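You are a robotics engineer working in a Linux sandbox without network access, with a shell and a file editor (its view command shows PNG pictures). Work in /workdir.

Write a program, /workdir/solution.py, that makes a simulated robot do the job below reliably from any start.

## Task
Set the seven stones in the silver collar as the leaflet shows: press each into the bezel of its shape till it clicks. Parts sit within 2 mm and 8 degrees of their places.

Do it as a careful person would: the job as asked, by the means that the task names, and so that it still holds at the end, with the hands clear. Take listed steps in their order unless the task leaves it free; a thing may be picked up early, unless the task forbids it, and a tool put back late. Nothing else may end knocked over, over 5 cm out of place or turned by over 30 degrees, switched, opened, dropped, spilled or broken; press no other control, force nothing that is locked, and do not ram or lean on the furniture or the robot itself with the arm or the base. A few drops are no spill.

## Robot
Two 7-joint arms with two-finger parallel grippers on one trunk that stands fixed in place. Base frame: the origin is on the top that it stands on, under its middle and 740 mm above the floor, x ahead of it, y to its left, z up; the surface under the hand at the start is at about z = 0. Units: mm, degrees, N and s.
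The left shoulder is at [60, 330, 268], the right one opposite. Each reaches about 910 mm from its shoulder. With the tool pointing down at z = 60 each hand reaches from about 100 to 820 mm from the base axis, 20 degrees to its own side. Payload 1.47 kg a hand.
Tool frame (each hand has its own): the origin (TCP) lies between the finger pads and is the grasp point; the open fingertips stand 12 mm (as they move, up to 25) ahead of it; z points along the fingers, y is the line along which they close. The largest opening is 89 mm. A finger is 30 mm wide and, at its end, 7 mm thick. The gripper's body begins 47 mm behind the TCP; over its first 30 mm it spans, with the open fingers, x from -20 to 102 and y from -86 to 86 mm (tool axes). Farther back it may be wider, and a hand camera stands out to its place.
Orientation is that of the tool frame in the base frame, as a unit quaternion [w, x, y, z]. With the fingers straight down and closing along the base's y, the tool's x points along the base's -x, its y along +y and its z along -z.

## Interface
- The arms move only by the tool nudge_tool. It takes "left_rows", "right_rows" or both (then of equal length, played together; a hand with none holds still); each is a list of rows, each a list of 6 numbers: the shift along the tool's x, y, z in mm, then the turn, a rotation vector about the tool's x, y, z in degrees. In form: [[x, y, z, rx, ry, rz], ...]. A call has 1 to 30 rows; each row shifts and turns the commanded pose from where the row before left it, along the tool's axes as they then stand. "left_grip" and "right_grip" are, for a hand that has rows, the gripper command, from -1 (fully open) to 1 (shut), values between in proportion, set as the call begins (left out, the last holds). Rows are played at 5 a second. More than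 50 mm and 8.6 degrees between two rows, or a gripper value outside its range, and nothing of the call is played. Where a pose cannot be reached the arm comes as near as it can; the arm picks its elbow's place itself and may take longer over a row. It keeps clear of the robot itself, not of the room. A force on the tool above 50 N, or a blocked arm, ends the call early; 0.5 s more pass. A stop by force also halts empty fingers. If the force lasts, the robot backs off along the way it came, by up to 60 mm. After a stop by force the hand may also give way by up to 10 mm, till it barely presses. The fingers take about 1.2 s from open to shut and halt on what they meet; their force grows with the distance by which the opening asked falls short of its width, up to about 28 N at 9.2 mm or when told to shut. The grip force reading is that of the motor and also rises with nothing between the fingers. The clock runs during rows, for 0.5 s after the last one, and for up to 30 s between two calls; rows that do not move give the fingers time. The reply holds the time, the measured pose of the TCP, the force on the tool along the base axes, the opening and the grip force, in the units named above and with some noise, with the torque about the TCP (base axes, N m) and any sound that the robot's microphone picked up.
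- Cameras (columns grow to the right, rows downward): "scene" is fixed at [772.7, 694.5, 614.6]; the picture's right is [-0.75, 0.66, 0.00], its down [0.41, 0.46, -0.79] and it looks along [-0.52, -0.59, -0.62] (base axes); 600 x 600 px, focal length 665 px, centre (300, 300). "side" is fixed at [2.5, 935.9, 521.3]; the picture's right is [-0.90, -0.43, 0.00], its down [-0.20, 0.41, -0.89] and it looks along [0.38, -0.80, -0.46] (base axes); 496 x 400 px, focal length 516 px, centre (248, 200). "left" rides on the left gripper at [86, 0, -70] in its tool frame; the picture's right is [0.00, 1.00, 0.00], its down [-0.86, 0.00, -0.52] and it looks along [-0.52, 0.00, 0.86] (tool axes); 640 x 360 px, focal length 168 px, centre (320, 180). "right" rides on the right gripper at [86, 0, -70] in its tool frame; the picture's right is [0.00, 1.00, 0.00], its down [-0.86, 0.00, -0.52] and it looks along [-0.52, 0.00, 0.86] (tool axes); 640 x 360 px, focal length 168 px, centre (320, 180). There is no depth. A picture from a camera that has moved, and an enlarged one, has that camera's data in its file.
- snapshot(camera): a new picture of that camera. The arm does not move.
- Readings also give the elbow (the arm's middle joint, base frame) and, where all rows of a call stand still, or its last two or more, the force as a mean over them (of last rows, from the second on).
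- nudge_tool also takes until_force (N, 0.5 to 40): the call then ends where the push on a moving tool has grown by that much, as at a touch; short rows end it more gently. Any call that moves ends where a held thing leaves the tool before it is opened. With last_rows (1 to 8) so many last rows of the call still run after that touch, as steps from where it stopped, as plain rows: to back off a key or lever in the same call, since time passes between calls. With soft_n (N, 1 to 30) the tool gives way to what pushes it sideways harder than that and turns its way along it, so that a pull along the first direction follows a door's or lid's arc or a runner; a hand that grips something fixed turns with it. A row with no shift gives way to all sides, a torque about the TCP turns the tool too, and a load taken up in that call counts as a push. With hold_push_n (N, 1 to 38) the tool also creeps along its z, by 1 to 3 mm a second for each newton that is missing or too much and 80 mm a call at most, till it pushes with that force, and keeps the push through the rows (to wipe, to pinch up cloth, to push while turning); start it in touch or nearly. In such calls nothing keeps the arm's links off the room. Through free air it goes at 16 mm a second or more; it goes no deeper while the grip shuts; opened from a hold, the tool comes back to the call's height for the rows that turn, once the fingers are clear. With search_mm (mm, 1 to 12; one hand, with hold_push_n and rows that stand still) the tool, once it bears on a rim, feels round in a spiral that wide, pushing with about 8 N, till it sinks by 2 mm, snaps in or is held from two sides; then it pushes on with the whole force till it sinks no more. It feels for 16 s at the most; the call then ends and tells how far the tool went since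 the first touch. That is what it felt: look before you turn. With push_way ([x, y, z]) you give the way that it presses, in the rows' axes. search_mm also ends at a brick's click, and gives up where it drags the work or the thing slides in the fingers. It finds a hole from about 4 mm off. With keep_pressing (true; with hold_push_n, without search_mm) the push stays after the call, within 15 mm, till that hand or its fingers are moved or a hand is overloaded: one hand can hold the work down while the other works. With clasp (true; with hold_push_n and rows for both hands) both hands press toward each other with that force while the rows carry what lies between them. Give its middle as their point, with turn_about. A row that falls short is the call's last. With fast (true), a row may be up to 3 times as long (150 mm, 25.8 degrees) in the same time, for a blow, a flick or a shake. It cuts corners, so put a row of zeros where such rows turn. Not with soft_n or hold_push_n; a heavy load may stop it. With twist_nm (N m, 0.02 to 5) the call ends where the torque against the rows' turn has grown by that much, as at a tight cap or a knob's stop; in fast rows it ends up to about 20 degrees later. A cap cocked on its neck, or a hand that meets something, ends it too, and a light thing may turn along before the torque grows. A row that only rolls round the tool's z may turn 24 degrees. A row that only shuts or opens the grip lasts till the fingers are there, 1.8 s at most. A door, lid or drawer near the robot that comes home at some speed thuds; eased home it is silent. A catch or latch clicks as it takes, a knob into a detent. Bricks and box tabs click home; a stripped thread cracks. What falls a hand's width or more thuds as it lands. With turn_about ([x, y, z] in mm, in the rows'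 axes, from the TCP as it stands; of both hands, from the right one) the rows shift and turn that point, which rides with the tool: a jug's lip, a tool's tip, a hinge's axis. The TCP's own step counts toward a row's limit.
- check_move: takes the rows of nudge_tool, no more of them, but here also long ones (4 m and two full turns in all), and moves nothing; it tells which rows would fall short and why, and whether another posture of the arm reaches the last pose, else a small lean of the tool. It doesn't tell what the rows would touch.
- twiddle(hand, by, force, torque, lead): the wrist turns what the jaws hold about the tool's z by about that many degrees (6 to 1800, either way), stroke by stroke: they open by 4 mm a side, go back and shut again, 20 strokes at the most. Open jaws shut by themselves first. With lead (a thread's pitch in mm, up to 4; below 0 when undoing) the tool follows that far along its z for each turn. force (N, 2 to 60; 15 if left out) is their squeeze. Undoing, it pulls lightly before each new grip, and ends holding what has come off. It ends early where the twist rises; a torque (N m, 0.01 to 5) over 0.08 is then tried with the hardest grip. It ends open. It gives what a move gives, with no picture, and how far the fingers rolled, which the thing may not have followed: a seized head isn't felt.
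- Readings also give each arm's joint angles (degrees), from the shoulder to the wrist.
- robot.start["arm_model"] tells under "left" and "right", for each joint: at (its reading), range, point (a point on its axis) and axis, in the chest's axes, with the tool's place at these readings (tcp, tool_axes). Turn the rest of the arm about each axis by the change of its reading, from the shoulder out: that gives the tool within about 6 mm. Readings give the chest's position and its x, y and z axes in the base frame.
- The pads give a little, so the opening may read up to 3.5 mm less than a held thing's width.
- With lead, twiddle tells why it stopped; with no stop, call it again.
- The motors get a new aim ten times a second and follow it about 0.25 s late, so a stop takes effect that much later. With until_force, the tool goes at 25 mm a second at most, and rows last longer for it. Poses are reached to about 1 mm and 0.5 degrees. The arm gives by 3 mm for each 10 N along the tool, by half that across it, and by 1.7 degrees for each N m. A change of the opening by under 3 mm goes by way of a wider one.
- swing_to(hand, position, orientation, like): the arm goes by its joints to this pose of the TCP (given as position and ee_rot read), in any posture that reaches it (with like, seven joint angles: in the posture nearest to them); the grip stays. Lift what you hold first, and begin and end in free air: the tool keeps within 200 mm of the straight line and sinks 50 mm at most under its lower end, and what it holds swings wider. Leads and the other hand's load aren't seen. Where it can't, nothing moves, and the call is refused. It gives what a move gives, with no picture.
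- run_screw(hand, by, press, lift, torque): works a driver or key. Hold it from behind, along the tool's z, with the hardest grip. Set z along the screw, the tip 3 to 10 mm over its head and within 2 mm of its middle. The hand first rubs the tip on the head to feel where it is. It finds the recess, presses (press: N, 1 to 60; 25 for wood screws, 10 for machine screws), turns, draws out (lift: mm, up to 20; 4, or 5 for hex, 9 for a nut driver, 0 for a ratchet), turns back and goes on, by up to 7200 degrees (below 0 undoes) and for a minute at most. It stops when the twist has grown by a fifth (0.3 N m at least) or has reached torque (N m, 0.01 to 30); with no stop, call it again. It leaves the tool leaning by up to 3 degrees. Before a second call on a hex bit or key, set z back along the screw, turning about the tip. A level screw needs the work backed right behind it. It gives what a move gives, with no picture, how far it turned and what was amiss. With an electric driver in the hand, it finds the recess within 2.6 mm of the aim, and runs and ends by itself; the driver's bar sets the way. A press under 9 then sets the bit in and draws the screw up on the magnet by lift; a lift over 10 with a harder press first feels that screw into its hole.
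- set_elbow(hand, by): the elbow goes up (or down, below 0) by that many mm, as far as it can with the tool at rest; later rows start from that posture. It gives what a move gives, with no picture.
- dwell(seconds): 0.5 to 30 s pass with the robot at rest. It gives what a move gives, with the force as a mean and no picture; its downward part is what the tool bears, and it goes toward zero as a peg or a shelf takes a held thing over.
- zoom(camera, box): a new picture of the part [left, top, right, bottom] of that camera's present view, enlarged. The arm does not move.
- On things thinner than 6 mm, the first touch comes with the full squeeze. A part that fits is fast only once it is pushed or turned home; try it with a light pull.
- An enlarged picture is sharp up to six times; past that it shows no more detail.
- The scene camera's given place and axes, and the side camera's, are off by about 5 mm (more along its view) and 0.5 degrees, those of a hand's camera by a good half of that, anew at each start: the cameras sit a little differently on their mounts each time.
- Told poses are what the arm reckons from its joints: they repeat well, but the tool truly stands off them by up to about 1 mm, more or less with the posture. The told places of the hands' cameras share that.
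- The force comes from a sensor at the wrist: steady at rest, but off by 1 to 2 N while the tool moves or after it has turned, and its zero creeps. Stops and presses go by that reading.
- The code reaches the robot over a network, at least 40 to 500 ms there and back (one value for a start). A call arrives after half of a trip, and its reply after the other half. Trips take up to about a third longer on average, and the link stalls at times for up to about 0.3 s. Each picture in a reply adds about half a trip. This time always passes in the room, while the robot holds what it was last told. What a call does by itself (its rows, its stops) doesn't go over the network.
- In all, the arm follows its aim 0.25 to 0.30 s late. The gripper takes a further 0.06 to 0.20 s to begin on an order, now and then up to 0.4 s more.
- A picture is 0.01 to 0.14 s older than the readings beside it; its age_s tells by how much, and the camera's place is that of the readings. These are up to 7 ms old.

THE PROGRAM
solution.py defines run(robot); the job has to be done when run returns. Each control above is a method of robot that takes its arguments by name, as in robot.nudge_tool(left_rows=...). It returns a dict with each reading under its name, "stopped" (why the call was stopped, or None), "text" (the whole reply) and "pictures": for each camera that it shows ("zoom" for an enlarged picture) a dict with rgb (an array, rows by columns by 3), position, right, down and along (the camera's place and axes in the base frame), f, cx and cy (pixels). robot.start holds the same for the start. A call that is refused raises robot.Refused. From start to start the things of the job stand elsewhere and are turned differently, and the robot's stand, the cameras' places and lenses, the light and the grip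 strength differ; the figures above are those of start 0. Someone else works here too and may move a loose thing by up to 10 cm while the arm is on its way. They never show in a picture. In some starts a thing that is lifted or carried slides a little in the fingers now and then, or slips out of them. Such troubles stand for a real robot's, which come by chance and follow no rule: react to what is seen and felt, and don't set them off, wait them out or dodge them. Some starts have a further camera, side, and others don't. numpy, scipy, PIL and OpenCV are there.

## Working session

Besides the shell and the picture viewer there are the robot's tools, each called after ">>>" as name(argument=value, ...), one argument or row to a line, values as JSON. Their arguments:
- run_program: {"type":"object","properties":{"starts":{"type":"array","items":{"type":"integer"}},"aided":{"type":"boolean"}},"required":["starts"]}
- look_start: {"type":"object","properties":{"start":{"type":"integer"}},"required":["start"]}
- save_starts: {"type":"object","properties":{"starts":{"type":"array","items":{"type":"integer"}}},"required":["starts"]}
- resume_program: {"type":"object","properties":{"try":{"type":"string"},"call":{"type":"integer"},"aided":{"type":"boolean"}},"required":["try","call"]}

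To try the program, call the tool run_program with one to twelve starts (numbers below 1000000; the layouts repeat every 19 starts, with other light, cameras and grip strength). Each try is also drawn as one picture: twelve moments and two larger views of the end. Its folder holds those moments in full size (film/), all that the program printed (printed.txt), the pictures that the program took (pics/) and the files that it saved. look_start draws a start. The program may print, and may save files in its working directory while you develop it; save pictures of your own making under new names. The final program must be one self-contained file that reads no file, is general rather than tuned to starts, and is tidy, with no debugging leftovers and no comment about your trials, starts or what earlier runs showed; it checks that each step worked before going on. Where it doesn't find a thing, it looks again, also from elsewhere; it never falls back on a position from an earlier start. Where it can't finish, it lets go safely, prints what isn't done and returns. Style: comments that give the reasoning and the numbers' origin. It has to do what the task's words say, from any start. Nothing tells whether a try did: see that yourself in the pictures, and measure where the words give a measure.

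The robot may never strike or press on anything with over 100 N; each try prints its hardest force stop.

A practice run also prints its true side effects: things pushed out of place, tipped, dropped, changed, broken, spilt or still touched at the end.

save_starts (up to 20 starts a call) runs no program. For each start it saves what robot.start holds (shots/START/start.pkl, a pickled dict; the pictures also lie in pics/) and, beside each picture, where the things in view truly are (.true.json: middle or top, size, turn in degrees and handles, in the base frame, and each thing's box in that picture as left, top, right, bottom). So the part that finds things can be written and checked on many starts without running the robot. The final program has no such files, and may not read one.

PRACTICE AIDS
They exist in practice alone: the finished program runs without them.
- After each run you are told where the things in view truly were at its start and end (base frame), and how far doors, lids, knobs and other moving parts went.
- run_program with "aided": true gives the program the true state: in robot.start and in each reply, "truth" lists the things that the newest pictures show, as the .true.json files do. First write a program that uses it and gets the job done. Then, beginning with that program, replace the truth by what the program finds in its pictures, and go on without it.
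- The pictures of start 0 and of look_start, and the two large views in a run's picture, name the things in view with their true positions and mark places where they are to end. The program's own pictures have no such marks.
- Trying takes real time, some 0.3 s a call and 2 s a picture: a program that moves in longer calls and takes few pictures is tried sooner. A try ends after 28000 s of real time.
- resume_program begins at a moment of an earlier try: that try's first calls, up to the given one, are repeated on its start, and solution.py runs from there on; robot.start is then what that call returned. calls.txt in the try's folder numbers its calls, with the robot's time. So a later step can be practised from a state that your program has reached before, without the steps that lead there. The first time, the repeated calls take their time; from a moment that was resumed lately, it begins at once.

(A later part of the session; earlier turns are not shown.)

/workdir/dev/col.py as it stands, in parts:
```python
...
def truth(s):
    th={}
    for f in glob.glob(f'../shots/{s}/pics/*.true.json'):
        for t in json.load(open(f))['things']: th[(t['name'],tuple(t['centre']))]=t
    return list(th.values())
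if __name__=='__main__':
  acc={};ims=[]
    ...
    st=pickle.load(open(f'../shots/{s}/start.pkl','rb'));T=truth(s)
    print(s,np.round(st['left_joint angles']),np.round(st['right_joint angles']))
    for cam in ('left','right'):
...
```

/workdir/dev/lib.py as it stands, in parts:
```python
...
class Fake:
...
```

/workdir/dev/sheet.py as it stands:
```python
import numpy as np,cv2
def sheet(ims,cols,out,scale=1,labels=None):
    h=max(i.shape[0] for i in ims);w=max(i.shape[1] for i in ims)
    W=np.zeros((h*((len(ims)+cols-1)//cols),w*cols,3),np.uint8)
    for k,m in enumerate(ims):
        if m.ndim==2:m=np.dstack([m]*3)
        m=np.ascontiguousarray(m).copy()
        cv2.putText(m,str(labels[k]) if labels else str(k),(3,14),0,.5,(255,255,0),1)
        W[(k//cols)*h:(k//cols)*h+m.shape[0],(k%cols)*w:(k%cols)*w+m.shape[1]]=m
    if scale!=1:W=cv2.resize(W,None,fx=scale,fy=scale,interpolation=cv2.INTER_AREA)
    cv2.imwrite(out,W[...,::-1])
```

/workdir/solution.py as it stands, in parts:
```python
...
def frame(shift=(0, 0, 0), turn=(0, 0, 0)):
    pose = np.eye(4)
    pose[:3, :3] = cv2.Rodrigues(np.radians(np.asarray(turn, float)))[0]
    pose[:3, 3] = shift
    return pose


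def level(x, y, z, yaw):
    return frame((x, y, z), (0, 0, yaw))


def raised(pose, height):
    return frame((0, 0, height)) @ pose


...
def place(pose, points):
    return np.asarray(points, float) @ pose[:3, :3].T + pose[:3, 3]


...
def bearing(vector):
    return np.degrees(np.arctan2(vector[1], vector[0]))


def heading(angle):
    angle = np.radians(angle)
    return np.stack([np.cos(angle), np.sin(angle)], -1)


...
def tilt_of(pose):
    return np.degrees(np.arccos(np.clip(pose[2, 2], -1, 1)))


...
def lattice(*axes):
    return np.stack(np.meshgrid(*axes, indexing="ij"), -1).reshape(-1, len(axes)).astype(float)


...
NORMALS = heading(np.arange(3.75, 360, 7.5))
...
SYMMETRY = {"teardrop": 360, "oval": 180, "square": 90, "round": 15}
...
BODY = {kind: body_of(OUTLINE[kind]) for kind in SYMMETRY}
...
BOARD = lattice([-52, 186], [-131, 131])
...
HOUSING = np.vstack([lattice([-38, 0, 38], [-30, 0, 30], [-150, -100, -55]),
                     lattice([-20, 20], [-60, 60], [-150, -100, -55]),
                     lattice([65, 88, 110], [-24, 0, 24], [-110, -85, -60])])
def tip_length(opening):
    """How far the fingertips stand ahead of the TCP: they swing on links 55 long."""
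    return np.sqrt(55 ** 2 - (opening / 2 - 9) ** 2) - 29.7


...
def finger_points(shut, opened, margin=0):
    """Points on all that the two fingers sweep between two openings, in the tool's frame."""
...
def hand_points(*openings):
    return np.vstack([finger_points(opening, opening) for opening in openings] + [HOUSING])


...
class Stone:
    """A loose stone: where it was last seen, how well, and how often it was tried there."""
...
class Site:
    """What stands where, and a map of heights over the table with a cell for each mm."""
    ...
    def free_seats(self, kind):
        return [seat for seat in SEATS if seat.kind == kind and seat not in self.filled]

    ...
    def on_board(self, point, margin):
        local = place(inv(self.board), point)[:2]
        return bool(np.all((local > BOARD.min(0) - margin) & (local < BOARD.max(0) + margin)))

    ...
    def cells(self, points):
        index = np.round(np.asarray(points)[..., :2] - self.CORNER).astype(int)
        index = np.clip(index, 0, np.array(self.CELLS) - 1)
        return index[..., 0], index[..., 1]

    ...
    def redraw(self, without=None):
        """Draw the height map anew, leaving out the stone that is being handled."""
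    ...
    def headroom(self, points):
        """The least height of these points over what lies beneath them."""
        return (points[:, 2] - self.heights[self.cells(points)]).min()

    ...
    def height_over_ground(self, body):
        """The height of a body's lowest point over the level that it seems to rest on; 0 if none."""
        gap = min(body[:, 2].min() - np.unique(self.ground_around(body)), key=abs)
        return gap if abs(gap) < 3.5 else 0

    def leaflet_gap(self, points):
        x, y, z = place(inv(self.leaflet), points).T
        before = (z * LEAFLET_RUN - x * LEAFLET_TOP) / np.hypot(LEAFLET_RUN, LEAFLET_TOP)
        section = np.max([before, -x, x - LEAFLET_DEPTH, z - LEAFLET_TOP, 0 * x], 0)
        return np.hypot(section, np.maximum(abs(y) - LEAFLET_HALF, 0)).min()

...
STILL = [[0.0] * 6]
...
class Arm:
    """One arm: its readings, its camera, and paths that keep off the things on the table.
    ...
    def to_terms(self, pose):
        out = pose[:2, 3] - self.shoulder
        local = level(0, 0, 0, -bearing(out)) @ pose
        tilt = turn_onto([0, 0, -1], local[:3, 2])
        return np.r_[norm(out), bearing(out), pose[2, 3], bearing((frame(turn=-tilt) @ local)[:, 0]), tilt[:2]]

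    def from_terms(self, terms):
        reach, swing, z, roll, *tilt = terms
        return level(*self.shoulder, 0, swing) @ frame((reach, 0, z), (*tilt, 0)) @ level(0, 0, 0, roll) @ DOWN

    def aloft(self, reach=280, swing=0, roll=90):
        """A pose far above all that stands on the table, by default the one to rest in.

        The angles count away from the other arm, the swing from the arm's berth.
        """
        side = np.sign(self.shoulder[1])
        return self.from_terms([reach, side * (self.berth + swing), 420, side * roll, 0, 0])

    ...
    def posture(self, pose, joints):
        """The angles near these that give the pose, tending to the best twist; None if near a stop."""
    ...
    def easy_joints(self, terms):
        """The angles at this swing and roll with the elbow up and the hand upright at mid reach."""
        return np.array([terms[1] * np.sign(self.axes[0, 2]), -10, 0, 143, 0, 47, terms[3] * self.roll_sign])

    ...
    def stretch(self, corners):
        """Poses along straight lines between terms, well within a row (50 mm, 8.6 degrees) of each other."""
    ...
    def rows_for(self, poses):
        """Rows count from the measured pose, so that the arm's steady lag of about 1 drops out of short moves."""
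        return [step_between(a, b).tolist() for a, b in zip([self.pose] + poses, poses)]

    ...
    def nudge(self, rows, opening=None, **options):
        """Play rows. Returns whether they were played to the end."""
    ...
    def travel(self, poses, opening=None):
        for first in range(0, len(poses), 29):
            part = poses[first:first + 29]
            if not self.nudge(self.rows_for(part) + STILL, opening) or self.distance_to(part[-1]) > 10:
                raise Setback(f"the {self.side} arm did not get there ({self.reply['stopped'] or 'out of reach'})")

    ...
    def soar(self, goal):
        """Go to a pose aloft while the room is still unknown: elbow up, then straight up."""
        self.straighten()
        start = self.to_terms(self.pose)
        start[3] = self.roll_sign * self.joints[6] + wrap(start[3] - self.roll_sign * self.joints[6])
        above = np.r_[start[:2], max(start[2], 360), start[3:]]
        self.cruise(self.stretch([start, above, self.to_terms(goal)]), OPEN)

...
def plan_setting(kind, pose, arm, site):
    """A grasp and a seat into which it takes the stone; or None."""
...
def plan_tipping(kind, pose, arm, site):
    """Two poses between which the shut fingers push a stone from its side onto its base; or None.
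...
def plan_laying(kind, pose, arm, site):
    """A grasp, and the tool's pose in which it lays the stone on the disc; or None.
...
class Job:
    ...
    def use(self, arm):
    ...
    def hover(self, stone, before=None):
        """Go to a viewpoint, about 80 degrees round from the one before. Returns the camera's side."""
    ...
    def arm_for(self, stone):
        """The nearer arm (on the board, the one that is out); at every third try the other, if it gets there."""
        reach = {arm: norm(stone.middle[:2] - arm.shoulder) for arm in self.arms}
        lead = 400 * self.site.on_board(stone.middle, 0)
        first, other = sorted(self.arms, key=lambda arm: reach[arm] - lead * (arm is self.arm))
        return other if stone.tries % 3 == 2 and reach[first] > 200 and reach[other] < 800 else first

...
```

```bash
cd /workdir/dev; cat lib.py; echo ------; for f in t25.py t27.py t28.py t29.py e9.py; do echo "## $f"; head -c 1500 $f; echo; done; ls ../runs | tail -n 48 | head -n 24 | tr '\n' ' '
```

```text
import pickle,sys,glob,numpy as np,cv2
sys.path.insert(0,'/workdir/dev')
from sheet import sheet
exec(''.join(open(f).read() for f in sorted(glob.glob('/workdir/src/[1-9]_*.py'))))
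np.set_printoptions(precision=2,suppress=True,linewidth=200)
def load(run,start='*'):
    d=glob.glob(f'/workdir/runs/{int(run):03d}_start{start}')[0]
    rec,data=pickle.load(open(d+'/rec.pkl','rb'))
    return rec,data
def pic(rec,n,c='zoom'):
    p=dict(rec[n][2]['pictures'][c]);p['rgb']=cv2.imdecode(p['rgb'],1);return p
class Fake:
    def __init__(s,start): s.start=pickle.load(open(f'/workdir/shots/{start}/start.pkl','rb'))

def tool(r,h):
    w,x,y,z=r[h+'_ee_rot'];return frame(r[h+'_position'],Rotation.from_quat([x,y,z,w]).as_rotvec(degrees=True))
def views_of(rec,d):
    out=[]
    for n,args,hid in d['views']:
        p=pic(rec,n);v=View(p,*args);v.rgb=p['rgb'];v.n=n;v.hidden=np.unpackbits(hid).reshape(360,640)>0;out.append(v)
    return out
def draw(v,bodies,im=None,c=(255,255,255)):
    im=v.rgb.copy() if im is None else im
    for b in bodies: cv2.polylines(im,[cv2.convexHull((v.project(b)*16).round().astype(np.int32))],True,c,1,cv2.LINE_AA,4)
    return im
------
## t25.py
from lib import *
import lib
ims=[]
for run,st,ns in ((28,1030,(458,433)),(29,1024,(684,650))):
    rec,data=load(run,st)
    for d in data:
        if 'near' in d and d['views'][-1][0] in ns:
            vs=views_of(rec,d);site=Site(d['collar'],d['leaflet'],[np.array([60,330]),np.array([60,-330])]);site.filled=[SEATS[i] for i in d['filled']];site.redraw()
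            r=measure_stone(vs,d['kind'],d['near'],site,.35)
            print(d['truth']['tilt'],d['truth']['yaw'],[(round(a,2),round(b,2),round(tilt_of(p)),round(bearing(p[:,2]))) for a,b,p in lib.FITS])
            for v in vs: ims+= [v.rgb[:,120:520],draw(v,[place(d['result'],BODY['round'])])[:,120:520]]
im=np.vstack([np.hstack(ims[i:i+4]) for i in range(0,len(ims),4)]);cv2.imwrite('o.png',cv2.resize(im,None,fx=.8,fy=.8)[...,::-1])

## t27.py
from lib import *
ims=[]
for run,st,ns in ((19,15,(1276,)),(26,1021,(496,)),(28,1030,(396,426)),(29,1024,(744,))):
    rec,data=load(run,st)
    for d in data:
        if 'near' in d and d['views'][-1][0] in ns:
            vs=views_of(rec,d)
            for v in vs: ims+= [v.rgb[:,120:520],np.dstack([v.stone_mask('round'),v.hidden,v.hidden]).astype(np.uint8)[:,120:520]*255]
im=np.vstack([np.hstack(ims[i:i+4]) for i in range(0,len(ims),4)]);cv2.imwrite('o.png',cv2.resize(im,None,fx=.55,fy=.55)[...,::-1])

## t28.py
from lib import *
from collections import Counter
R=Fake(2);a=Arm(Link(R),'left');a.berth=25
Arm.confirms=lambda s,p:all(norm(q[:2,3]-s.shoulder)>79 for q in p);Arm.straighten=lambda s:None
site=Site(level(251,120,24,0),level(483,189,0,0),[a.shoulder])
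C=Counter();ch=a.can_hold
def can(pose,site,hand,h):
    P=place(pose,hand);r=ch(pose,site,hand,h)
    C[(site.headroom(P)>=h,site.clear_of_robot(P),r)]+=1
    if sum(C.values())<25: print(a.to_terms(pose).round(),round(site.headroom(P),1),site.clear_of_robot(P),r,(lambda g:(g.min().round(),P[g.argmin(),2].round(),hand[g.argmin()].round()))(norm(P[:,:2]-a.shoulder,axis=1)-np.interp(P[:, 2], [9, 11, 25, 60], [65, 54, 54, 88])))
    return r
a.can_hold=can
plan_dragging('oval',level(63,258,0,-119),a,site);print(C)

## t29.py
from lib import *
rec,data=load(30,1009);ims=[]
for d in data:
    if 'near' in d and d['views'][-1][0] in (406,729,730,731,732):
        vs=views_of(rec,d);site=Site(d['collar'],d['leaflet'],[np.array([60,330]),np.array([60,-330])])
        site.note_mats(vs,Stone('oval',d['near']));i,j=site.cells(d['near'])
        m=cv2.resize((site.mats[i-60:i+60,j-60:j+60]*50).astype(np.uint8),(360,360))
        ims.append(np.hstack([v.rgb for v in vs]+[np.dstack([m]*3)]))
cv2.imwrite('o.png',cv2.resize(np.vstack(ims),None,fx=.6,fy=.6)[...,::-1])

## e9.py
from sub import sub
sub('4','(ahead @ (site.board[:3, 3] - middle) < 0        # that would be toward the table\'s edge','(abs(wrap(way - bearing(site.board[:3, 3] - middle))) > 115      # toward the table\'s edge')

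026_start1026 026_start1027 026_start1028 026_start1029 027_start1043 028_start1005 028_start1024 028_start1030 028_start1031 028_start1032 028_start1043 028_start1044 028_start1062 029_start1024 029_start1043 029_start1081 029_start1100 030_start1009 031_start1009 032_start1009 033_start2000 033_start2001 033_start2002 033_start2003 
```

```bash
cd /workdir; cat src/[1-9]_*.py > solution.py; cat >> solution.py <<'E'

def run(robot):
    import re
    class R: pass
    st=dict(robot.start); st['pictures']={c: robot.snapshot(camera=c)['pictures'][c] for c in ('left','right')}
    robot.start.update(st)
    job=Job(robot); a=job.arms[0]
    f=open('probe.txt','w')
    for opening in (0,34):
        a.nudge(STILL,opening)
        for spin in (0,90,180):
            out=[]
            for lean in (25,35,45,55,62,70,78):
                poses=[]
                for r in [130]+list(range(100,44,-2)):
                    T=a.from_terms([200,-41,50,spin,0,lean])
                    P=place(T,finger_points(opening,opening))
                    tip=place(T,[0,0,tip_length(opening)])
                    T=frame(np.r_[a.shoulder+r*heading(-41)-tip[:2],1.5-P[:,2].min()])@T
                    poses.append(T)
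                t=robot.check_move(left_rows=a.rows_for(poses))['text']
                print(opening,spin,lean,t[:700],file=f)
E
```

```text
(no output)
```

>>> resume_program(
  try="038_start2016",
  call=186,
)

```text
start 2016: the program ran to its end; ended at 246 s after 46 calls; force stops 0; side effects: none; picture: runs/039_start2016/film.png
truly, at the start (base frame, mm): teardrop stone middle [201.0, -63.0, 11.0], turned -12.0 degrees; oval stone middle [104.0, 192.0, 6.0], turned -17.0 degrees; oval stone middle [285.0, -149.0, 10.0], turned 52.0 degrees; square stone middle [153.0, 237.0, 6.0], turned -55.0 degrees; square stone middle [265.0, -96.0, 10.0], turned 33.0 degrees; round stone middle [157.0, 329.0, 6.0], turned 81.0 degrees; round stone middle [189.0, 169.0, 6.0], turned 112.0 degrees; leaflet middle [580.0, 189.0, 133.0], turned -90.0 degrees; silver collar middle [313.0, 120.0, 25.0], turned -90.0 degrees; beige stone mat middle [290.0, 355.0, 3.0], turned -90.0 degrees; beige stone mat middle [193.0, -120.0, 3.0], turned -58.0 degrees
truly, at the end (base frame, mm): teardrop stone middle [245.0, 123.0, 31.0], turned -93.0 degrees; oval stone middle [116.0, 281.0, 6.0], turned -17.0 degrees; oval stone middle [258.0, 82.0, 31.0], turned 89.0 degrees; square stone middle [153.0, 237.0, 6.0], turned -55.0 degrees; square stone middle [265.0, -96.0, 10.0], turned 34.0 degrees; round stone middle [157.0, 329.0, 6.0], turned 81.0 degrees; round stone middle [189.0, 169.0, 6.0], turned 112.0 degrees; silver collar middle [312.0, 121.0, 25.0], turned -92.0 degrees; beige stone mat middle [290.0, 355.0, 3.0], turned -90.0 degrees; beige stone mat middle [193.0, -120.0, 3.0], turned -58.0 degrees
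```

```bash
cd /workdir/runs; d=$(ls -d *_start2016 | tail -1); head -2 $d/probe.txt; cut -c1-110 $d/probe.txt
```

```text
0 0 25 left hand would fall short: row 12, 13, 14, 15, 16, 17, 18, 19, 20, 21, 22, 23, 24, 25, 26, 27, 28, 29 (row 12: the arm would meet the robot's body; short by 4.0 mm and 0.0 degrees; no clear posture reaches the last pose from here)
0 0 35 left hand would fall short: row 14, 15, 16, 17, 18, 19, 20, 21, 22, 23, 24, 25, 26, 27, 28, 29 (row 14: the arm would meet the robot's body; short by 4.0 mm and 0.0 degrees; no clear posture reaches the last pose from here)
0 0 25 left hand would fall short: row 12, 13, 14, 15, 16, 17, 18, 19, 20, 21, 22, 23, 24, 25, 26, 27, 28, 29 
0 0 35 left hand would fall short: row 14, 15, 16, 17, 18, 19, 20, 21, 22, 23, 24, 25, 26, 27, 28, 29 (row 14:
0 0 45 left hand would fall short: row 15, 16, 17, 18, 19, 20, 21, 22, 23, 24, 25, 26, 27, 28, 29 (row 15: the
0 0 55 left hand would fall short: row 16, 17, 18, 19, 20, 21, 22, 23, 24, 25, 26, 27, 28, 29 (row 16: the arm
0 0 62 left hand would fall short: row 17, 18, 19, 20, 21, 22, 23, 24, 25, 26, 27, 28, 29 (row 17: the arm wou
0 0 70 left hand would fall short: row 16, 17, 18, 19, 20, 21, 22, 23, 24, 25, 26, 27, 28, 29 (row 16: the arm
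0 0 78 left hand would fall short: row 17, 18, 19, 20, 21, 22, 23, 24, 25, 26, 27, 28, 29 (row 17: the arm wou
0 90 25 left hand would fall short: row 4, 5, 6, 7, 8, 9, 10, 11, 12, 13, 14, 15, 16, 17, 18, 19, 20, 21, 22, 
0 90 35 left hand would fall short: row 11, 12, 13, 14, 15, 16, 17, 18, 19, 20, 21, 22, 23, 24, 25, 26, 27, 28
0 90 45 left hand would fall short: row 18, 19, 20, 21, 22, 23, 24, 25, 26, 27, 28, 29 (row 18: the arm would 
0 90 55 left hand would fall short: row 21, 22, 23, 24, 25, 26, 27, 28, 29 (row 21: the arm would meet the rob
0 90 62 left hand would fall short: row 24, 25, 26, 27, 28, 29 (row 24: the arm would meet the robot's body; s
0 90 70 left hand would fall short: row 16, 17, 18, 19, 20, 21, 22, 23, 24, 25, 26, 27, 28, 29 (row 16: the ar
0 90 78 left hand would fall short: row 13, 14, 15, 16, 17, 18, 19, 20, 21, 22, 23, 24, 25, 26, 27, 28, 29 (ro
0 180 25 left hand would fall short: row 2, 3, 4, 5, 6, 7, 8, 9, 10, 11, 12, 13, 14, 15, 16, 17, 18, 19, 20, 2
0 180 35 left hand would fall short: row 7, 8, 9, 10, 11, 12, 13, 14, 15, 16, 17, 18, 19, 20, 21, 22, 23, 24, 
0 180 45 left hand would fall short: row 15, 16, 17, 18, 19, 20, 21, 22, 23, 24, 25, 26, 27, 28, 29 (row 15: t
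0 180 55 left hand would fall short: row 16, 17, 18, 19, 20, 21, 22, 23, 24, 25, 26, 27, 28, 29 (row 16: the a
0 180 62 left hand would fall short: row 17, 18, 19, 20, 21, 22, 23, 24, 25, 26, 27, 28, 29 (row 17: the arm w
0 180 70 left hand would fall short: row 16, 17, 18, 19, 20, 21, 22, 23, 24, 25, 26, 27, 28, 29 (row 16: the a
0 180 78 left hand would fall short: row 17, 18, 19, 20, 21, 22, 23, 24, 25, 26, 27, 28, 29 (row 17: the arm w
34 0 25 left hand would fall short: row 12, 13, 14, 15, 16, 17, 18, 19, 20, 21, 22, 23, 24, 25, 26, 27, 28, 29
34 0 35 left hand would fall short: row 14, 15, 16, 17, 18, 19, 20, 21, 22, 23, 24, 25, 26, 27, 28, 29 (row 14
34 0 45 left hand would fall short: row 15, 16, 17, 18, 19, 20, 21, 22, 23, 24, 25, 26, 27, 28, 29 (row 15: th
34 0 55 left hand would fall short: row 16, 17, 18, 19, 20, 21, 22, 23, 24, 25, 26, 27, 28, 29 (row 16: the ar
34 0 62 left hand would fall short: row 16, 17, 18, 19, 20, 21, 22, 23, 24, 25, 26, 27, 28, 29 (row 16: the ar
34 0 70 left hand would fall short: row 16, 17, 18, 19, 20, 21, 22, 23, 24, 25, 26, 27, 28, 29 (row 16: the ar
34 0 78 left hand would fall short: row 16, 17, 18, 19, 20, 21, 22, 23, 24, 25, 26, 27, 28, 29 (row 16: the ar
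34 90 25 left hand would fall short: row 2, 3, 4, 5, 6, 7, 8, 9, 10, 11, 12, 13, 14, 15, 16, 17, 18, 19, 20, 2
34 90 35 left hand would fall short: row 4, 5, 6, 7, 8, 9, 10, 11, 12, 13, 14, 15, 16, 17, 18, 19, 20, 21, 22,
34 90 45 left hand would fall short: row 6, 7, 8, 9, 10, 11, 12, 13, 14, 15, 16, 17, 18, 19, 20, 21, 22, 23, 2
34 90 55 left hand would fall short: row 7, 8, 9, 10, 11, 12, 13, 14, 15, 16, 17, 18, 19, 20, 21, 22, 23, 24, 
34 90 62 left hand would fall short: row 8, 9, 10, 11, 12, 13, 14, 15, 16, 17, 18, 19, 20, 21, 22, 23, 24, 25,
34 90 70 left hand would fall short: row 10, 11, 12, 13, 14, 15, 16, 17, 18, 19, 20, 21, 22, 23, 24, 25, 26, 2
34 90 78 left hand would fall short: row 11, 12, 13, 14, 15, 16, 17, 18, 19, 20, 21, 22, 23, 24, 25, 26, 27, 2
34 180 25 left hand would fall short: row 2, 3, 4, 5, 6, 7, 8, 9, 10, 11, 12, 13, 14, 15, 16, 17, 18, 19, 20, 
34 180 35 left hand would fall short: row 7, 8, 9, 10, 11, 12, 13, 14, 15, 16, 17, 18, 19, 20, 21, 22, 23, 24,
34 180 45 left hand would fall short: row 15, 16, 17, 18, 19, 20, 21, 22, 23, 24, 25, 26, 27, 28, 29 (row 15: 
34 180 55 left hand would fall short: row 16, 17, 18, 19, 20, 21, 22, 23, 24, 25, 26, 27, 28, 29 (row 16: the 
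34 180 62 left hand would fall short: row 16, 17, 18, 19, 20, 21, 22, 23, 24, 25, 26, 27, 28, 29 (row 16: the 
34 180 70 left hand would fall short: row 16, 17, 18, 19, 20, 21, 22, 23, 24, 25, 26, 27, 28, 29 (row 16: the 
34 180 78 left hand would fall short: row 16, 17, 18, 19, 20, 21, 22, 23, 24, 25, 26, 27, 28, 29 (row 16: the 
```

```bash
cd /workdir; for r in 030 031 032; do echo "== $r"; diff <(sed '/development hooks/,$d' runs/${r}_start1009/solution.py) dev/final_v1.py | grep '^<' | cut -c1-150 | head -50; done; ls runs/03[0-2]_start1009 | head -30
```

```text
== 030
< def plan_freeing(kind, pose, arm, site):
<     """Two poses between which the shut fingers push a hemmed-in stone by 50 into the open; or None."""
<     body = place(pose, BODY[kind])
<     middle, options = body.mean(0), []
<     for way in range(0, 360, 10):
<         ahead, across = level(0, 0, 0, way)[:3, :2].T
<         track = np.vstack([body + run * ahead for run in (20, 35, 50)])
<         if (abs(wrap(way - bearing(site.board[:3, 3] - middle))) > 115      # toward the table's edge
<                 or site.headroom(track) < -1 or site.leaflet_gap(track) <= 0
<                 or not site.clear_of_robot(body + 50 * ahead)):
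<             continue
<         for roll, lean, aside in product((0, 90, -90), range(-40, 51, 5), (0, 3, -3, 6, -6)):
<             hand = arm.from_terms([0, bearing(middle[:2] - arm.shoulder), 0, roll, 0, lean])
<             tips = place(hand, finger_points(0, 0))
<             tips = tips[tips[:, 2] < tips[:, 2].min() + WALL]
<             behind = middle - ((np.ptp(body @ ahead) + np.ptp(tips @ ahead)) / 2 + 5) * ahead + aside * across
<             start = frame((*(behind - tips.mean(0))[:2], body[:, 2].min() + 2 - tips[:, 2].min())) @ hand
<             options.append((arm.strain(start) + 5 * abs(aside), [start, frame(55 * ahead) @ start]))
<     for cost, (start, end) in sorted(options, key=lambda option: option[0]):
<         poses = [withdrawn(start, APPROACH), start, (start + end) / 2, end]
<         if cost < 90 and all(arm.can_hold(tool, site, hand_points(0), 1) for tool in poses) and arm.confirms(poses):
<             return start, end
<     return None
< 
< 
<     def push(self, stone, start, end):
<         arm.must_go(withdrawn(start, APPROACH), self.site, 0)
<             raise Setback(f"the {stone.kind} stone does not give way")
<             self.push(stone, *plan)
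<         elif stone.tries > 2 and not site.on_board(stone.middle, 0) and (plan := plan_freeing(kind, pose, self.arm, site)):
<             self.push(stone, *plan)
< 
< 
== 031
< FLANGE = 63     # the radius of the foot of an arm's column
< 
< def plan_dragging(kind, pose, arm, site):
<     """Two poses between which a fingertip on a hemmed-in stone draws it by 50 into the open; or None."""
<     body = place(pose, BODY[kind])
<     top = np.r_[body.mean(0)[:2], body[:, 2].max()]
< 
<     def room(shift):    # all else being equal, toward the board is away from the table's edges
<         gap = min(site.leaflet_gap(body + shift), norm((top + shift)[:2] - arm.shoulder) - FLANGE, 100)
<         return gap - .05 * norm(top + shift - site.board[:3, 3])
< 
<     shifts = [shift for shift in at_height(50 * NORMALS, 0) if site.headroom(body + shift) > -1]
<     if not shifts:
<         return None
<     starts = []
<     for roll, lean in product((0, 90, -90), range(-40, 51, 5)):
<         hand = arm.from_terms([0, bearing(top[:2] - arm.shoulder), 0, roll, 0, lean])
<         tips = place(hand, finger_points(0, 0))
<         starts.append(frame(top - tips[tips[:, 2] < tips[:, 2].min() + .5].mean(0)) @ hand)
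<     for start in sorted(starts, key=arm.strain):
<         poses = [withdrawn(start, APPROACH), start, frame(max(shifts, key=room)) @ start]
<         if all(arm.can_hold(tool, site, hand_points(0), 1) for tool in poses) and arm.confirms(poses):
<             return poses[1:]
<     return None
< 
< 
<         arm.must_go(withdrawn(start, APPROACH), self.site, 0)
<     def drag(self, stone, start, end):
<         arm = self.arm
<         arm.nudge(STILL, 0)
<         arm.must_go(withdrawn(start, APPROACH), self.site, 0)
<         if not arm.feel_to(raised(start, 1)):
<             raise Setback(f"the fingers met something over the {stone.kind} stone")
<         arm.nudge(STILL * 3 + arm.rows_for(arm.line(raised(end, 1), 3)), hold_push_n=4, push_way=(-start[2, :3]).tolist())
<         stone.middle[:2] += (end - start)[:2, 3]
<         arm.rise()
< 
<         elif stone.tries > 2 and stone.middle[2] < BOARD_TOP and (plan := plan_dragging(kind, pose, self.arm, site)):
<             self.drag(stone, *plan)
< 
< 
== 032
< def plan_sweeping(middle, arm, site):
<     """Poses in which the shut fingers plough a stone away from the arm's own column; or None.
< 
<     They go round it toward the front, as near as the robot allows, with their side slanted outward.
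<     """
<     out = middle[:2] - arm.shoulder
<     way = -np.copysign(1, out[1])
<     hand = level(0, 0, 0, -25 * way) @ DOWN @ frame(turn=(0, LEANS[0], 0))
<     height = 2 - place(hand, finger_points(0, 0))[:, 2].min()
<     for reach in np.arange(80, norm(out) + 25, 2):
<         stroke = [level(*arm.shoulder, 0, bearing(out) + way * turn) @ frame((reach, 0, height)) @ hand
<                   for turn in range(-20, 41, 12)]
<         poses = [withdrawn(stroke[0], APPROACH), *stroke]
<         if all(arm.can_hold(tool, site, hand_points(0), 1) for tool in poses) and arm.confirms(poses):
<             return stroke
<     return None
< 
< 
<     def push(self, stone, stroke):
<         arm.must_go(withdrawn(stroke[0], APPROACH), self.site, 0)
<         if not all(arm.feel_to(pose) for pose in stroke):
<             raise Setback(f"the {stone.kind} stone does not give way")
<         stone.middle[:2] += (stroke[-1] - stroke[0])[:2, 3]
<             self.push(stone, plan)
<         elif norm(stone.middle[:2] - self.arm.shoulder) < 90 and (plan := plan_sweeping(stone.middle, self.arm, site)):
<             self.push(stone, plan)
< 
< 
runs/030_start1009:
calls.txt
film
film.png
log.txt
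pics
printed.txt
rec.pkl
solution.py

runs/031_start1009:
calls.txt
film
film.png
log.txt
pics
printed.txt
rec.pkl
solution.py

runs/032_start1009:
calls.txt
film
film.png
log.txt
pics
printed.txt
rec.pkl
solution.py
```

```bash
cd /workdir; grep -n "hold_push_n': 4" -B3 -A3 runs/031_start1009/log.txt | cut -c1-200 | head -20; cat src/[1-9]_*.py > solution.py; cat >> solution.py <<'E'

def run(robot):
    import re
    robot.start['pictures']={c: robot.snapshot(camera=c)['pictures'][c] for c in ('left','right')}
    job=Job(robot); a=job.arms[0]
    f=open('probe.txt','w')
    a.nudge(STILL,0)
    for swing in (-90,-41,20):
      for z in (2,12):
        for spin in (0,45,70,90,-90,-45):
            out=[]
            for lean in (40,45,50,55,60):
                poses=[a.from_terms([280,swing,120,spin,0,0])]
                for r in [130]+list(range(96,50,-2)):
                    T=a.from_terms([200,swing,50,spin,0,lean])
                    P=place(T,finger_points(0,0))
                    low=P[P[:,2]<P[:,2].min()+.5].mean(0)
                    T=frame(np.r_[a.shoulder+r*heading(swing)-low[:2],z-P[:,2].min()])@T
                    poses.append(T)
                t=robot.check_move(left_rows=a.rows_for(poses))['text']
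                m=re.search(r'\(row (\d+):.*?short by ([\d.]+)',t)
                out.append(f"{lean}:{96-2*(int(m.group(1))-3)+float(m.group(2)):.0f}(h{place(T,HOUSING)[:,2].min():.0f})" if m else f'{lean}:ok')
            print(swing,z,spin,*out,file=f)
E
```

```text
(no output)
```

>>> resume_program(
  try="038_start2016",
  call=186,
)

```text
start 2016: the program ran to its end; ended at 259 s after 183 calls; force stops 0; side effects: none; picture: runs/040_start2016/film.png
truly, at the start (base frame, mm): teardrop stone middle [201.0, -63.0, 11.0], turned -12.0 degrees; oval stone middle [104.0, 192.0, 6.0], turned -17.0 degrees; oval stone middle [285.0, -149.0, 10.0], turned 52.0 degrees; square stone middle [153.0, 237.0, 6.0], turned -55.0 degrees; square stone middle [265.0, -96.0, 10.0], turned 33.0 degrees; round stone middle [157.0, 329.0, 6.0], turned 81.0 degrees; round stone middle [189.0, 169.0, 6.0], turned 112.0 degrees; leaflet middle [580.0, 189.0, 133.0], turned -90.0 degrees; silver collar middle [313.0, 120.0, 25.0], turned -90.0 degrees; beige stone mat middle [290.0, 355.0, 3.0], turned -90.0 degrees; beige stone mat middle [193.0, -120.0, 3.0], turned -58.0 degrees
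truly, at the end (base frame, mm): teardrop stone middle [245.0, 123.0, 31.0], turned -93.0 degrees; oval stone middle [116.0, 281.0, 6.0], turned -17.0 degrees; oval stone middle [258.0, 82.0, 31.0], turned 89.0 degrees; square stone middle [153.0, 237.0, 6.0], turned -55.0 degrees; square stone middle [265.0, -96.0, 10.0], turned 34.0 degrees; round stone middle [157.0, 329.0, 6.0], turned 81.0 degrees; round stone middle [189.0, 169.0, 6.0], turned 112.0 degrees; silver collar middle [312.0, 121.0, 25.0], turned -92.0 degrees; beige stone mat middle [290.0, 355.0, 3.0], turned -90.0 degrees; beige stone mat middle [193.0, -120.0, 3.0], turned -58.0 degrees
```

```bash
cd /workdir/runs; d=$(ls -d *_start2016 | tail -1); cat $d/probe.txt
```

```text
-90 2 0 40:77(h4) 45:75(h-7) 50:125(h-18) 55:147(h-29) 60:156(h-40)
-90 2 45 40:78(h14) 45:78(h4) 50:76(h-6) 55:74(h-16) 60:119(h-26)
-90 2 70 40:74(h29) 45:73(h21) 50:70(h13) 55:69(h4) 60:119(h-4)
-90 2 90 40:70(h29) 45:64(h21) 50:61(h13) 55:56(h4) 60:ok
-90 2 -90 40:70(h29) 45:64(h21) 50:62(h13) 55:56(h4) 60:ok
-90 2 -45 40:122(h14) 45:122(h4) 50:122(h-6) 55:122(h-16) 60:122(h-26)
-90 12 0 40:86(h14) 45:86(h3) 50:85(h-8) 55:138(h-19) 60:147(h-30)
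-90 12 45 40:87(h24) 45:88(h14) 50:86(h4) 55:84(h-6) 60:110(h-16)
-90 12 70 40:80(h39) 45:78(h31) 50:77(h23) 55:78(h14) 60:111(h6)
-90 12 90 40:74(h39) 45:73(h31) 50:72(h23) 55:69(h14) 60:68(h6)
-90 12 -90 40:74(h39) 45:73(h31) 50:72(h23) 55:69(h14) 60:68(h6)
-90 12 -45 40:122(h24) 45:122(h14) 50:122(h4) 55:122(h-6) 60:122(h-16)
-41 2 0 40:91(h4) 45:89(h-7) 50:88(h-18) 55:85(h-29) 60:86(h-40)
-41 2 45 40:90(h14) 45:89(h4) 50:88(h-6) 55:86(h-16) 60:84(h-26)
-41 2 70 40:86(h29) 45:81(h21) 50:79(h13) 55:77(h4) 60:74(h-4)
-41 2 90 40:84(h29) 45:77(h21) 50:75(h13) 55:70(h4) 60:67(h-4)
-41 2 -90 40:84(h29) 45:77(h21) 50:75(h13) 55:70(h4) 60:67(h-4)
-41 2 -45 40:91(h14) 45:91(h4) 50:89(h-6) 55:87(h-16) 60:86(h-26)
-41 12 0 40:100(h14) 45:100(h3) 50:100(h-8) 55:97(h-19) 60:97(h-30)
-41 12 45 40:97(h24) 45:97(h14) 50:95(h4) 55:93(h-6) 60:91(h-16)
-41 12 70 40:91(h39) 45:89(h31) 50:87(h23) 55:85(h14) 60:83(h6)
-41 12 90 40:88(h39) 45:87(h31) 50:86(h23) 55:84(h14) 60:82(h6)
-41 12 -90 40:88(h39) 45:87(h31) 50:86(h23) 55:84(h14) 60:82(h6)
-41 12 -45 40:100(h24) 45:102(h14) 50:100(h4) 55:98(h-6) 60:95(h-16)
20 2 0 40:95(h4) 45:93(h-7) 50:92(h-18) 55:90(h-29) 60:90(h-40)
20 2 45 40:95(h14) 45:94(h4) 50:93(h-6) 55:91(h-16) 60:90(h-26)
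20 2 70 40:91(h29) 45:89(h21) 50:87(h13) 55:85(h4) 60:82(h-4)
20 2 90 40:251(h29) 45:251(h21) 50:251(h13) 55:251(h4) 60:251(h-4)
20 2 -90 40:88(h29) 45:81(h21) 50:79(h13) 55:74(h4) 60:71(h-4)
20 2 -45 40:95(h14) 45:94(h4) 50:93(h-6) 55:90(h-16) 60:88(h-26)
20 12 0 40:105(h14) 45:104(h3) 50:103(h-8) 55:102(h-19) 60:102(h-30)
20 12 45 40:105(h24) 45:104(h14) 50:103(h4) 55:102(h-6) 60:99(h-16)
20 12 70 40:97(h39) 45:95(h31) 50:93(h23) 55:91(h14) 60:90(h6)
20 12 90 40:251(h39) 45:251(h31) 50:251(h23) 55:251(h14) 60:251(h6)
20 12 -90 40:92(h39) 45:91(h31) 50:90(h23) 55:88(h14) 60:86(h6)
20 12 -45 40:103(h24) 45:103(h14) 50:102(h4) 55:99(h-6) 60:97(h-16)
```

```bash
cd /workdir/dev; nproc; cat > mc.py <<'E'
# offline scenes with a displaced / dropped stone
from lib import *
import json,time
from col import truth
def confirms(s,poses):
    for q in poses:
        P=place(q,hand_points(s._open))
        for y in (330,-330):
            d=P-[78.5,y,81]; d[:,2]=np.minimum(d[:,2],0)+np.maximum(d[:,2]-200,0)
            if norm(d,axis=1).min()<84: return False
    return True
Arm._open=0
Arm.confirms=confirms;Arm.straighten=lambda s:None
def trav(a,poses,opening=None):
    j=a.joints
    for p in poses:
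        jj=a.posture(p,j);j=j if jj is None else jj
    a.reply=dict(a.reply);a.reply[a.side+'_position']=poses[-1][:3,3];a.reply[a.side+'_ee_rot']=np.roll(Rotation.from_matrix(poses[-1][:3,:3]).as_quat(),1);a.reply[a.side+'_joint angles']=j
Arm.travel=trav
def home(a):
    a.travel(a.stretch([a.to_terms(a.pose),a.to_terms(a.aloft())]));a.reply[a.side+"_joint angles"]=a.posture(a.aloft(),a.easy_joints(a.to_terms(a.aloft())))
def scene(st):
    T=truth(st); T=list(T.values()) if isinstance(T,dict) else T
    R=Fake(st);job=Job(R);arms=job.arms
    for a in arms: a.berth=0 if st==17 and a.side=='right' else 25
    c=[t for t in T if 'collar' in t['name']][0];l=[t for t in T if 'leaflet' in t['name']][0]
    collar=level(*c['centre'][:2],24,c['yaw']+90)@frame((-61.5,0,0));leaf=level(*l['centre'][:2],0,l['yaw']+90)@frame((-96.5,0,0))
    site=job.site=Site(collar,leaf,[a.shoulder for a in arms])
    mats=[level(*t['centre'],t['yaw']) for t in T if 'mat' in t['name']]
    for m in mats: cv2.fillConvexPoly(site.mats,cv2.convexHull(np.stack(site.cells(place(m,lattice([-70,70],[-70,70],[0])))[::-1],1).astype(np.int32)),5.)
    P={}
    for t in T:
        k=t['name'].split()[0]
        if k in SYMMETRY:
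            s=Stone(k,np.array(t['centre'],float));site.stones.append(s)
            turn=(0,0,0)
            if t['tilt'] and mats:
                m=min(mats,key=lambda m:norm(m[:3,3]-s.middle));loc=place(inv(m),s.middle);i=np.argmax(abs(loc[:2]));o=m[:3,i]*np.sign(loc[i]);turn=np.cross([0,0,1],o)*t['tilt']
            p=frame(s.middle,turn)@level(0,0,0,0 if k=='round' else t['yaw']+(45 if k=='square' else 90))@frame((5 if k=='teardrop' else 0,0,-6.3))
            site.redraw(without=s);P[s]=raised(p,-site.height_over_ground(place(p,BODY[k])))
    return job,P
from scipy.spatial import cKDTree
def free(site,P,s,p):
    b=place(p,BODY[s.kind]); keep=site.stones; site.stones=[]; site.redraw(); site.stones=keep
    if site.headroom(b)<-.01 or site.leaflet_gap(b)<=0 or b[:,0].min()<-20: return False
    if any(norm(b[:,:2]-c,axis=1).min()<r for c,r in (((60,330),63),((60,-330),63),((0,0),45))): return False
    return all(((b[:,:2]@NORMALS.T).min(0)-(place(P[o],BODY[o.kind])[:,:2]@NORMALS.T).max(0)).max()>0 for o in site.stones if o is not s)
def settle(site,s,xy,R):
    keep=site.stones; site.stones=[]; site.redraw(); site.stones=keep
    p=frame((*xy,0))@R@frame((5*(s.kind=='teardrop'),0,-6.3)); b=place(p,BODY[s.kind])
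    return raised(p,site.heights[site.cells(xy)]-b[:,2].min())
def sample(seed):
    rng=np.random.default_rng(seed); job,P=scene(seed%19); site=job.site
    order=sorted(P,key=lambda s:(list(SYMMETRY).index(s.kind),rng.random())); n=rng.integers(len(order))
    for s in order[:n]: site.stones.remove(s); site.filled.append(site.free_seats(s.kind)[0])
    s=order[n]; mode='move' if seed//19%2 else 'drop'
    while True:
        if mode=='move':
            xy=s.middle[:2]+rng.uniform(40,100)*heading(rng.uniform(0,360)); R=level(0,0,0,bearing(P[s][:,0]))
            if site.on_board(np.r_[xy,0],0): continue
        else:
            t=rng.random(); xy=s.middle[:2]*(1-t)+t*place(site.collar,[40,0,0])[:2]+rng.normal(0,25,2)
            tilt=rng.choice([0,90,180],p=[.55,.2,.25]); R=level(0,0,0,rng.uniform(0,360))@frame(turn=(tilt,0,0))
            if tilt==90 and s.kind=='teardrop': R=R@level(0,0,0,31)
        p=settle(site,s,xy,R)
        if free(site,P,s,p): break
        if mode=='drop':      # comes to rest against what it met
            near=[q for q in (settle(site,s,xy+r*w,R) for r in (3,6,10,15) for w in NORMALS[::6]) if free(site,P,s,q)]
            if near: p=near[0]; break
    P[s]=p; s.middle=place(p,BODY[s.kind]).mean(0)
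    if s.kind=='round': P[s]=p@level(0,0,0,bearing((inv(p)@site.board)[:,0]))
    return job,P,s,mode
def attempt(job,P,s):
    site=job.site; why=[]
    for s.tries in (1,2):
        a=job.arm_for(s)
        if why and a is job.arm: break
        job.arm=a; home(a)
        try: job.hover(s,job.hover(s))
        except Setback: why.append('noview'); continue
        if plan_setting(s.kind,P[s],a,site): return 'set'
        if plan_tipping(s.kind,P[s],a,site): return 'tip'
        if plan_laying(s.kind,P[s],a,site): return 'lay'
        why.append('nogrip')
    return 'FAIL '+'/'.join(why)
def describe(job,P,s):
    site=job.site; m=s.middle; loc=place(inv(site.board),m)[:2]
    db=norm(np.maximum(np.maximum(BOARD.min(0)-loc,loc-BOARD.max(0)),0))
    return f"{s.kind} {m.round()} tilt {tilt_of(P[s]):.0f} board {db:.0f} leaf {site.leaflet_gap(m[None]):.0f} col {min(norm(m[:2]-a.shoulder) for a in job.arms):.0f} post {norm(m[:2]):.0f} nb {min([norm(o.middle-m) for o in site.stones if o is not s]+[999]):.0f}"
def one(seed):
    job,P,s,mode=sample(seed); t=time.time(); r=attempt(job,P,s)
    return f"{seed} {mode} {r} | {describe(job,P,s)} {time.time()-t:.0f}s"
if __name__=='__main__':
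    from multiprocessing import Pool
    cv2.setNumThreads(1)
    with Pool() as pool:
        for r in pool.imap_unordered(one,range(int(sys.argv[1]),int(sys.argv[2]))): print(r,flush=True)
E
cp final_v2.py ../solution.py
export OMP_NUM_THREADS=1 OPENBLAS_NUM_THREADS=1; time timeout 560 python3 mc.py 0 1520 > mc0.txt; awk '{print $2,$3}' mc0.txt | sort | uniq -c; grep FAIL mc0.txt
```

```text
2
     13 drop FAIL
    283 drop lay
    321 drop set
     86 drop tip
     13 move FAIL
    238 move lay
    440 move set
56 drop FAIL nogrip/nogrip | oval [290. 113.  15.] tilt 90 board 12 leaf 244 col 316 post 311 nb 93 3s
97 move FAIL nogrip | round [133. 273.   9.] tilt 0 board 69 leaf 350 col 93 post 304 nb 999 2s
121 drop FAIL nogrip/nogrip | round [234.  -0.   9.] tilt 90 board 15 leaf 262 col 373 post 234 nb 999 3s
151 move FAIL nogrip | oval [143. 295.   9.] tilt 0 board 221 leaf 439 col 90 post 328 nb 84 2s
188 move FAIL nogrip/nogrip | oval [ 664. -127.    9.] tilt 0 board 13 leaf 17 col 637 post 676 nb 178 6s
207 drop FAIL nogrip/nogrip | oval [525. 118.  10.] tilt 90 board 18 leaf 271 col 511 post 538 nb 59 3s
211 move FAIL nogrip | round [126. 295.   9.] tilt 0 board 85 leaf 357 col 75 post 320 nb 999 3s
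303 move FAIL nogrip | round [105. 263.   9.] tilt 0 board 217 leaf 461 col 81 post 283 nb 999 2s
365 move FAIL nogrip | round [126. 294.   9.] tilt 0 board 229 leaf 423 col 75 post 320 nb 999 2s
477 move FAIL nogrip | square [123. 285.   9.] tilt 0 board 83 leaf 360 col 78 post 310 nb 56 2s
482 move FAIL nogrip | square [155. 321.   9.] tilt 0 board 239 leaf 404 col 96 post 357 nb 276 2s
542 drop FAIL nogrip/nogrip | square [238. 182.  10.] tilt 90 board 11 leaf 285 col 232 post 300 nb 219 3s
569 move FAIL nogrip | round [ 37. 260.   9.] tilt 0 board 266 leaf 524 col 74 post 263 nb 999 2s
650 drop FAIL nogrip/nogrip | oval [205. -92.  10.] tilt 90 board 45 leaf 329 col 278 post 225 nb 26 4s
721 move FAIL nogrip | oval [128. 272.   9.] tilt 0 board 210 leaf 443 col 90 post 301 nb 59 2s
722 drop FAIL nogrip/nogrip | round [288. 194.  33.] tilt 90 board 0 leaf 214 col 265 post 347 nb 999 3s
737 drop FAIL nogrip/nogrip | round [313.  34.  33.] tilt 0 board 0 leaf 215 col 390 post 315 nb 999 5s
780 move FAIL nogrip/nogrip | oval [372. 214.   9.] tilt 0 board 113 leaf 16 col 333 post 429 nb 68 5s
1008 move FAIL nogrip | square [131. 289.   9.] tilt 0 board 189 leaf 249 col 82 post 317 nb 124 2s
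1111 drop FAIL nogrip/nogrip | square [357. 114.  10.] tilt 90 board 13 leaf 121 col 367 post 375 nb 91 3s
1151 drop FAIL nogrip/nogrip | oval [398. -26.  10.] tilt 90 board 15 leaf 103 col 455 post 399 nb 238 4s
1219 drop FAIL nogrip/nogrip | square [ 240. -126.   10.] tilt 90 board 9 leaf 259 col 272 post 271 nb 281 3s
1231 drop FAIL nogrip/nogrip | round [238.  77.   9.] tilt 90 board 11 leaf 291 col 310 post 250 nb 999 4s
1277 move FAIL nogrip | round [151. 337.   9.] tilt 0 board 256 leaf 416 col 91 post 369 nb 321 2s
1330 drop FAIL nogrip/nogrip | oval [400.  22.  10.] tilt 90 board 17 leaf 114 col 459 post 401 nb 179 3s
1377 drop FAIL nogrip/nogrip | square [ 356. -176.   10.] tilt 90 board 15 leaf 117 col 334 post 397 nb 368 3s
real	9m20.009s
user	0m1.288s
sys	0m0.285s
```

```bash
cd /workdir; cp -r src src_bak38; sed -n 1,92p src/1_model.py
```

```text
"""Set the seven stones in the silver collar, in the leaflet's order.

Both hands look over the table from above and calibrate their cameras on the
collar. Then each stone is measured from close by, gripped high on its wall,
lined up with its bezel by sight, put into it and pressed home with the shut
fingertips till it has clicked. A stone that cannot be gripped that way where it
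lies, or that lies overturned, is first brought onto its base on the flat disc
in the middle of the board. Units: mm, degrees, N. A pose is a 4 x 4 matrix.
"""
from contextlib import suppress
from dataclasses import dataclass, replace
from functools import lru_cache
from itertools import islice, product

import cv2
import numpy as np
from numpy.linalg import inv, norm
from scipy.ndimage import gaussian_filter1d, map_coordinates
from scipy.spatial.transform import Rotation


class Setback(Exception):
    """A step did not work out; the job looks again and tries anew."""


# ---------------------------------------------------------------- geometry

def frame(shift=(0, 0, 0), turn=(0, 0, 0)):
    pose = np.eye(4)
    pose[:3, :3] = cv2.Rodrigues(np.radians(np.asarray(turn, float)))[0]
    pose[:3, 3] = shift
    return pose


def level(x, y, z, yaw):
    return frame((x, y, z), (0, 0, yaw))


def raised(pose, height):
    return frame((0, 0, height)) @ pose


def withdrawn(tool, height):
    """A tool's pose, drawn back along its fingers till it is that much higher."""
    return tool @ frame((0, 0, height / tool[2, 2]))


def place(pose, points):
    return np.asarray(points, float) @ pose[:3, :3].T + pose[:3, 3]


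def step_between(a, b):
    """The shift and turn that lead from pose a to pose b, in a's axes."""
    step = inv(a) @ b
    return np.r_[step[:3, 3], Rotation.from_matrix(step[:3, :3]).as_rotvec(degrees=True)]


def turn_onto(a, b):
    """The shortest turn that takes direction a to direction b."""
    axis = np.cross(a, b)
    return axis / max(norm(axis), 1e-9) * np.degrees(np.arctan2(norm(axis), np.dot(a, b)))


def bearing(vector):
    return np.degrees(np.arctan2(vector[1], vector[0]))


def heading(angle):
    angle = np.radians(angle)
    return np.stack([np.cos(angle), np.sin(angle)], -1)


def wrap(angle, period=360):
    return (angle + period / 2) % period - period / 2


def tilt_of(pose):
    return np.degrees(np.arccos(np.clip(pose[2, 2], -1, 1)))


def at_height(outline, z):
    return np.c_[outline, np.full(len(outline), float(z))]


def lattice(*axes):
    return np.stack(np.meshgrid(*axes, indexing="ij"), -1).reshape(-1, len(axes)).astype(float)


def solve(misfit, x, spread, rounds=5):
    """Gauss-Newton with Cauchy weights; spread is how far each unknown may stray from 0."""
    prior = np.diag(1 / np.square(spread, dtype=float))
    for _ in range(rounds):
```

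```bash
cd /workdir; cat src/[1-9]_*.py > solution.py; cat >> solution.py <<'E'

def run(robot):
    import re,pickle
    job=Job(robot); out=[]
    for a in job.arms:
      job.use(a); a.soar(a.aloft(280,0,0)); a.nudge(STILL,0); print(a.shoulder)
      for swing in (-110,-70,-35,0,35,70,110):
        for z,spin,lean in ((2,90,50),(12,90,50),(2,0,40),(2,0,25),(30,0,40),(2,90,40)):
                spin=-spin*(1 if swing>0 else -1)
                poses=[a.from_terms([280,swing/2,300,spin/2,0,0]),a.from_terms([280,swing,120,spin,0,0])]
                for r in [140]+list(range(120,50,-3)):
                    T=a.from_terms([200,swing,50,spin,0,lean])
                    P=place(T,finger_points(0,0))
                    low=P[P[:,2]<P[:,2].min()+.5].mean(0)
                    T=frame(np.r_[a.shoulder+r*heading(swing)-low[:2],z-P[:,2].min()])@T
                    poses.append(T)
                t=robot.check_move(**{a.side+'_rows':a.rows_for(poses)})['text']
                m=re.search(r'\(row (\d+):(.*?)short by ([\d.]+)',t)
                if m and int(m.group(1))>4: out.append((a.side,a.shoulder,swing,z,spin,lean,frame(np.r_[float(m.group(3))*heading(swing),0])@poses[int(m.group(1))-1]))
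                else: print(a.side,swing,z,spin,lean,m and m.groups())
    pickle.dump(out,open('probe.pkl','wb'))
E
```

```text
(no output)
```

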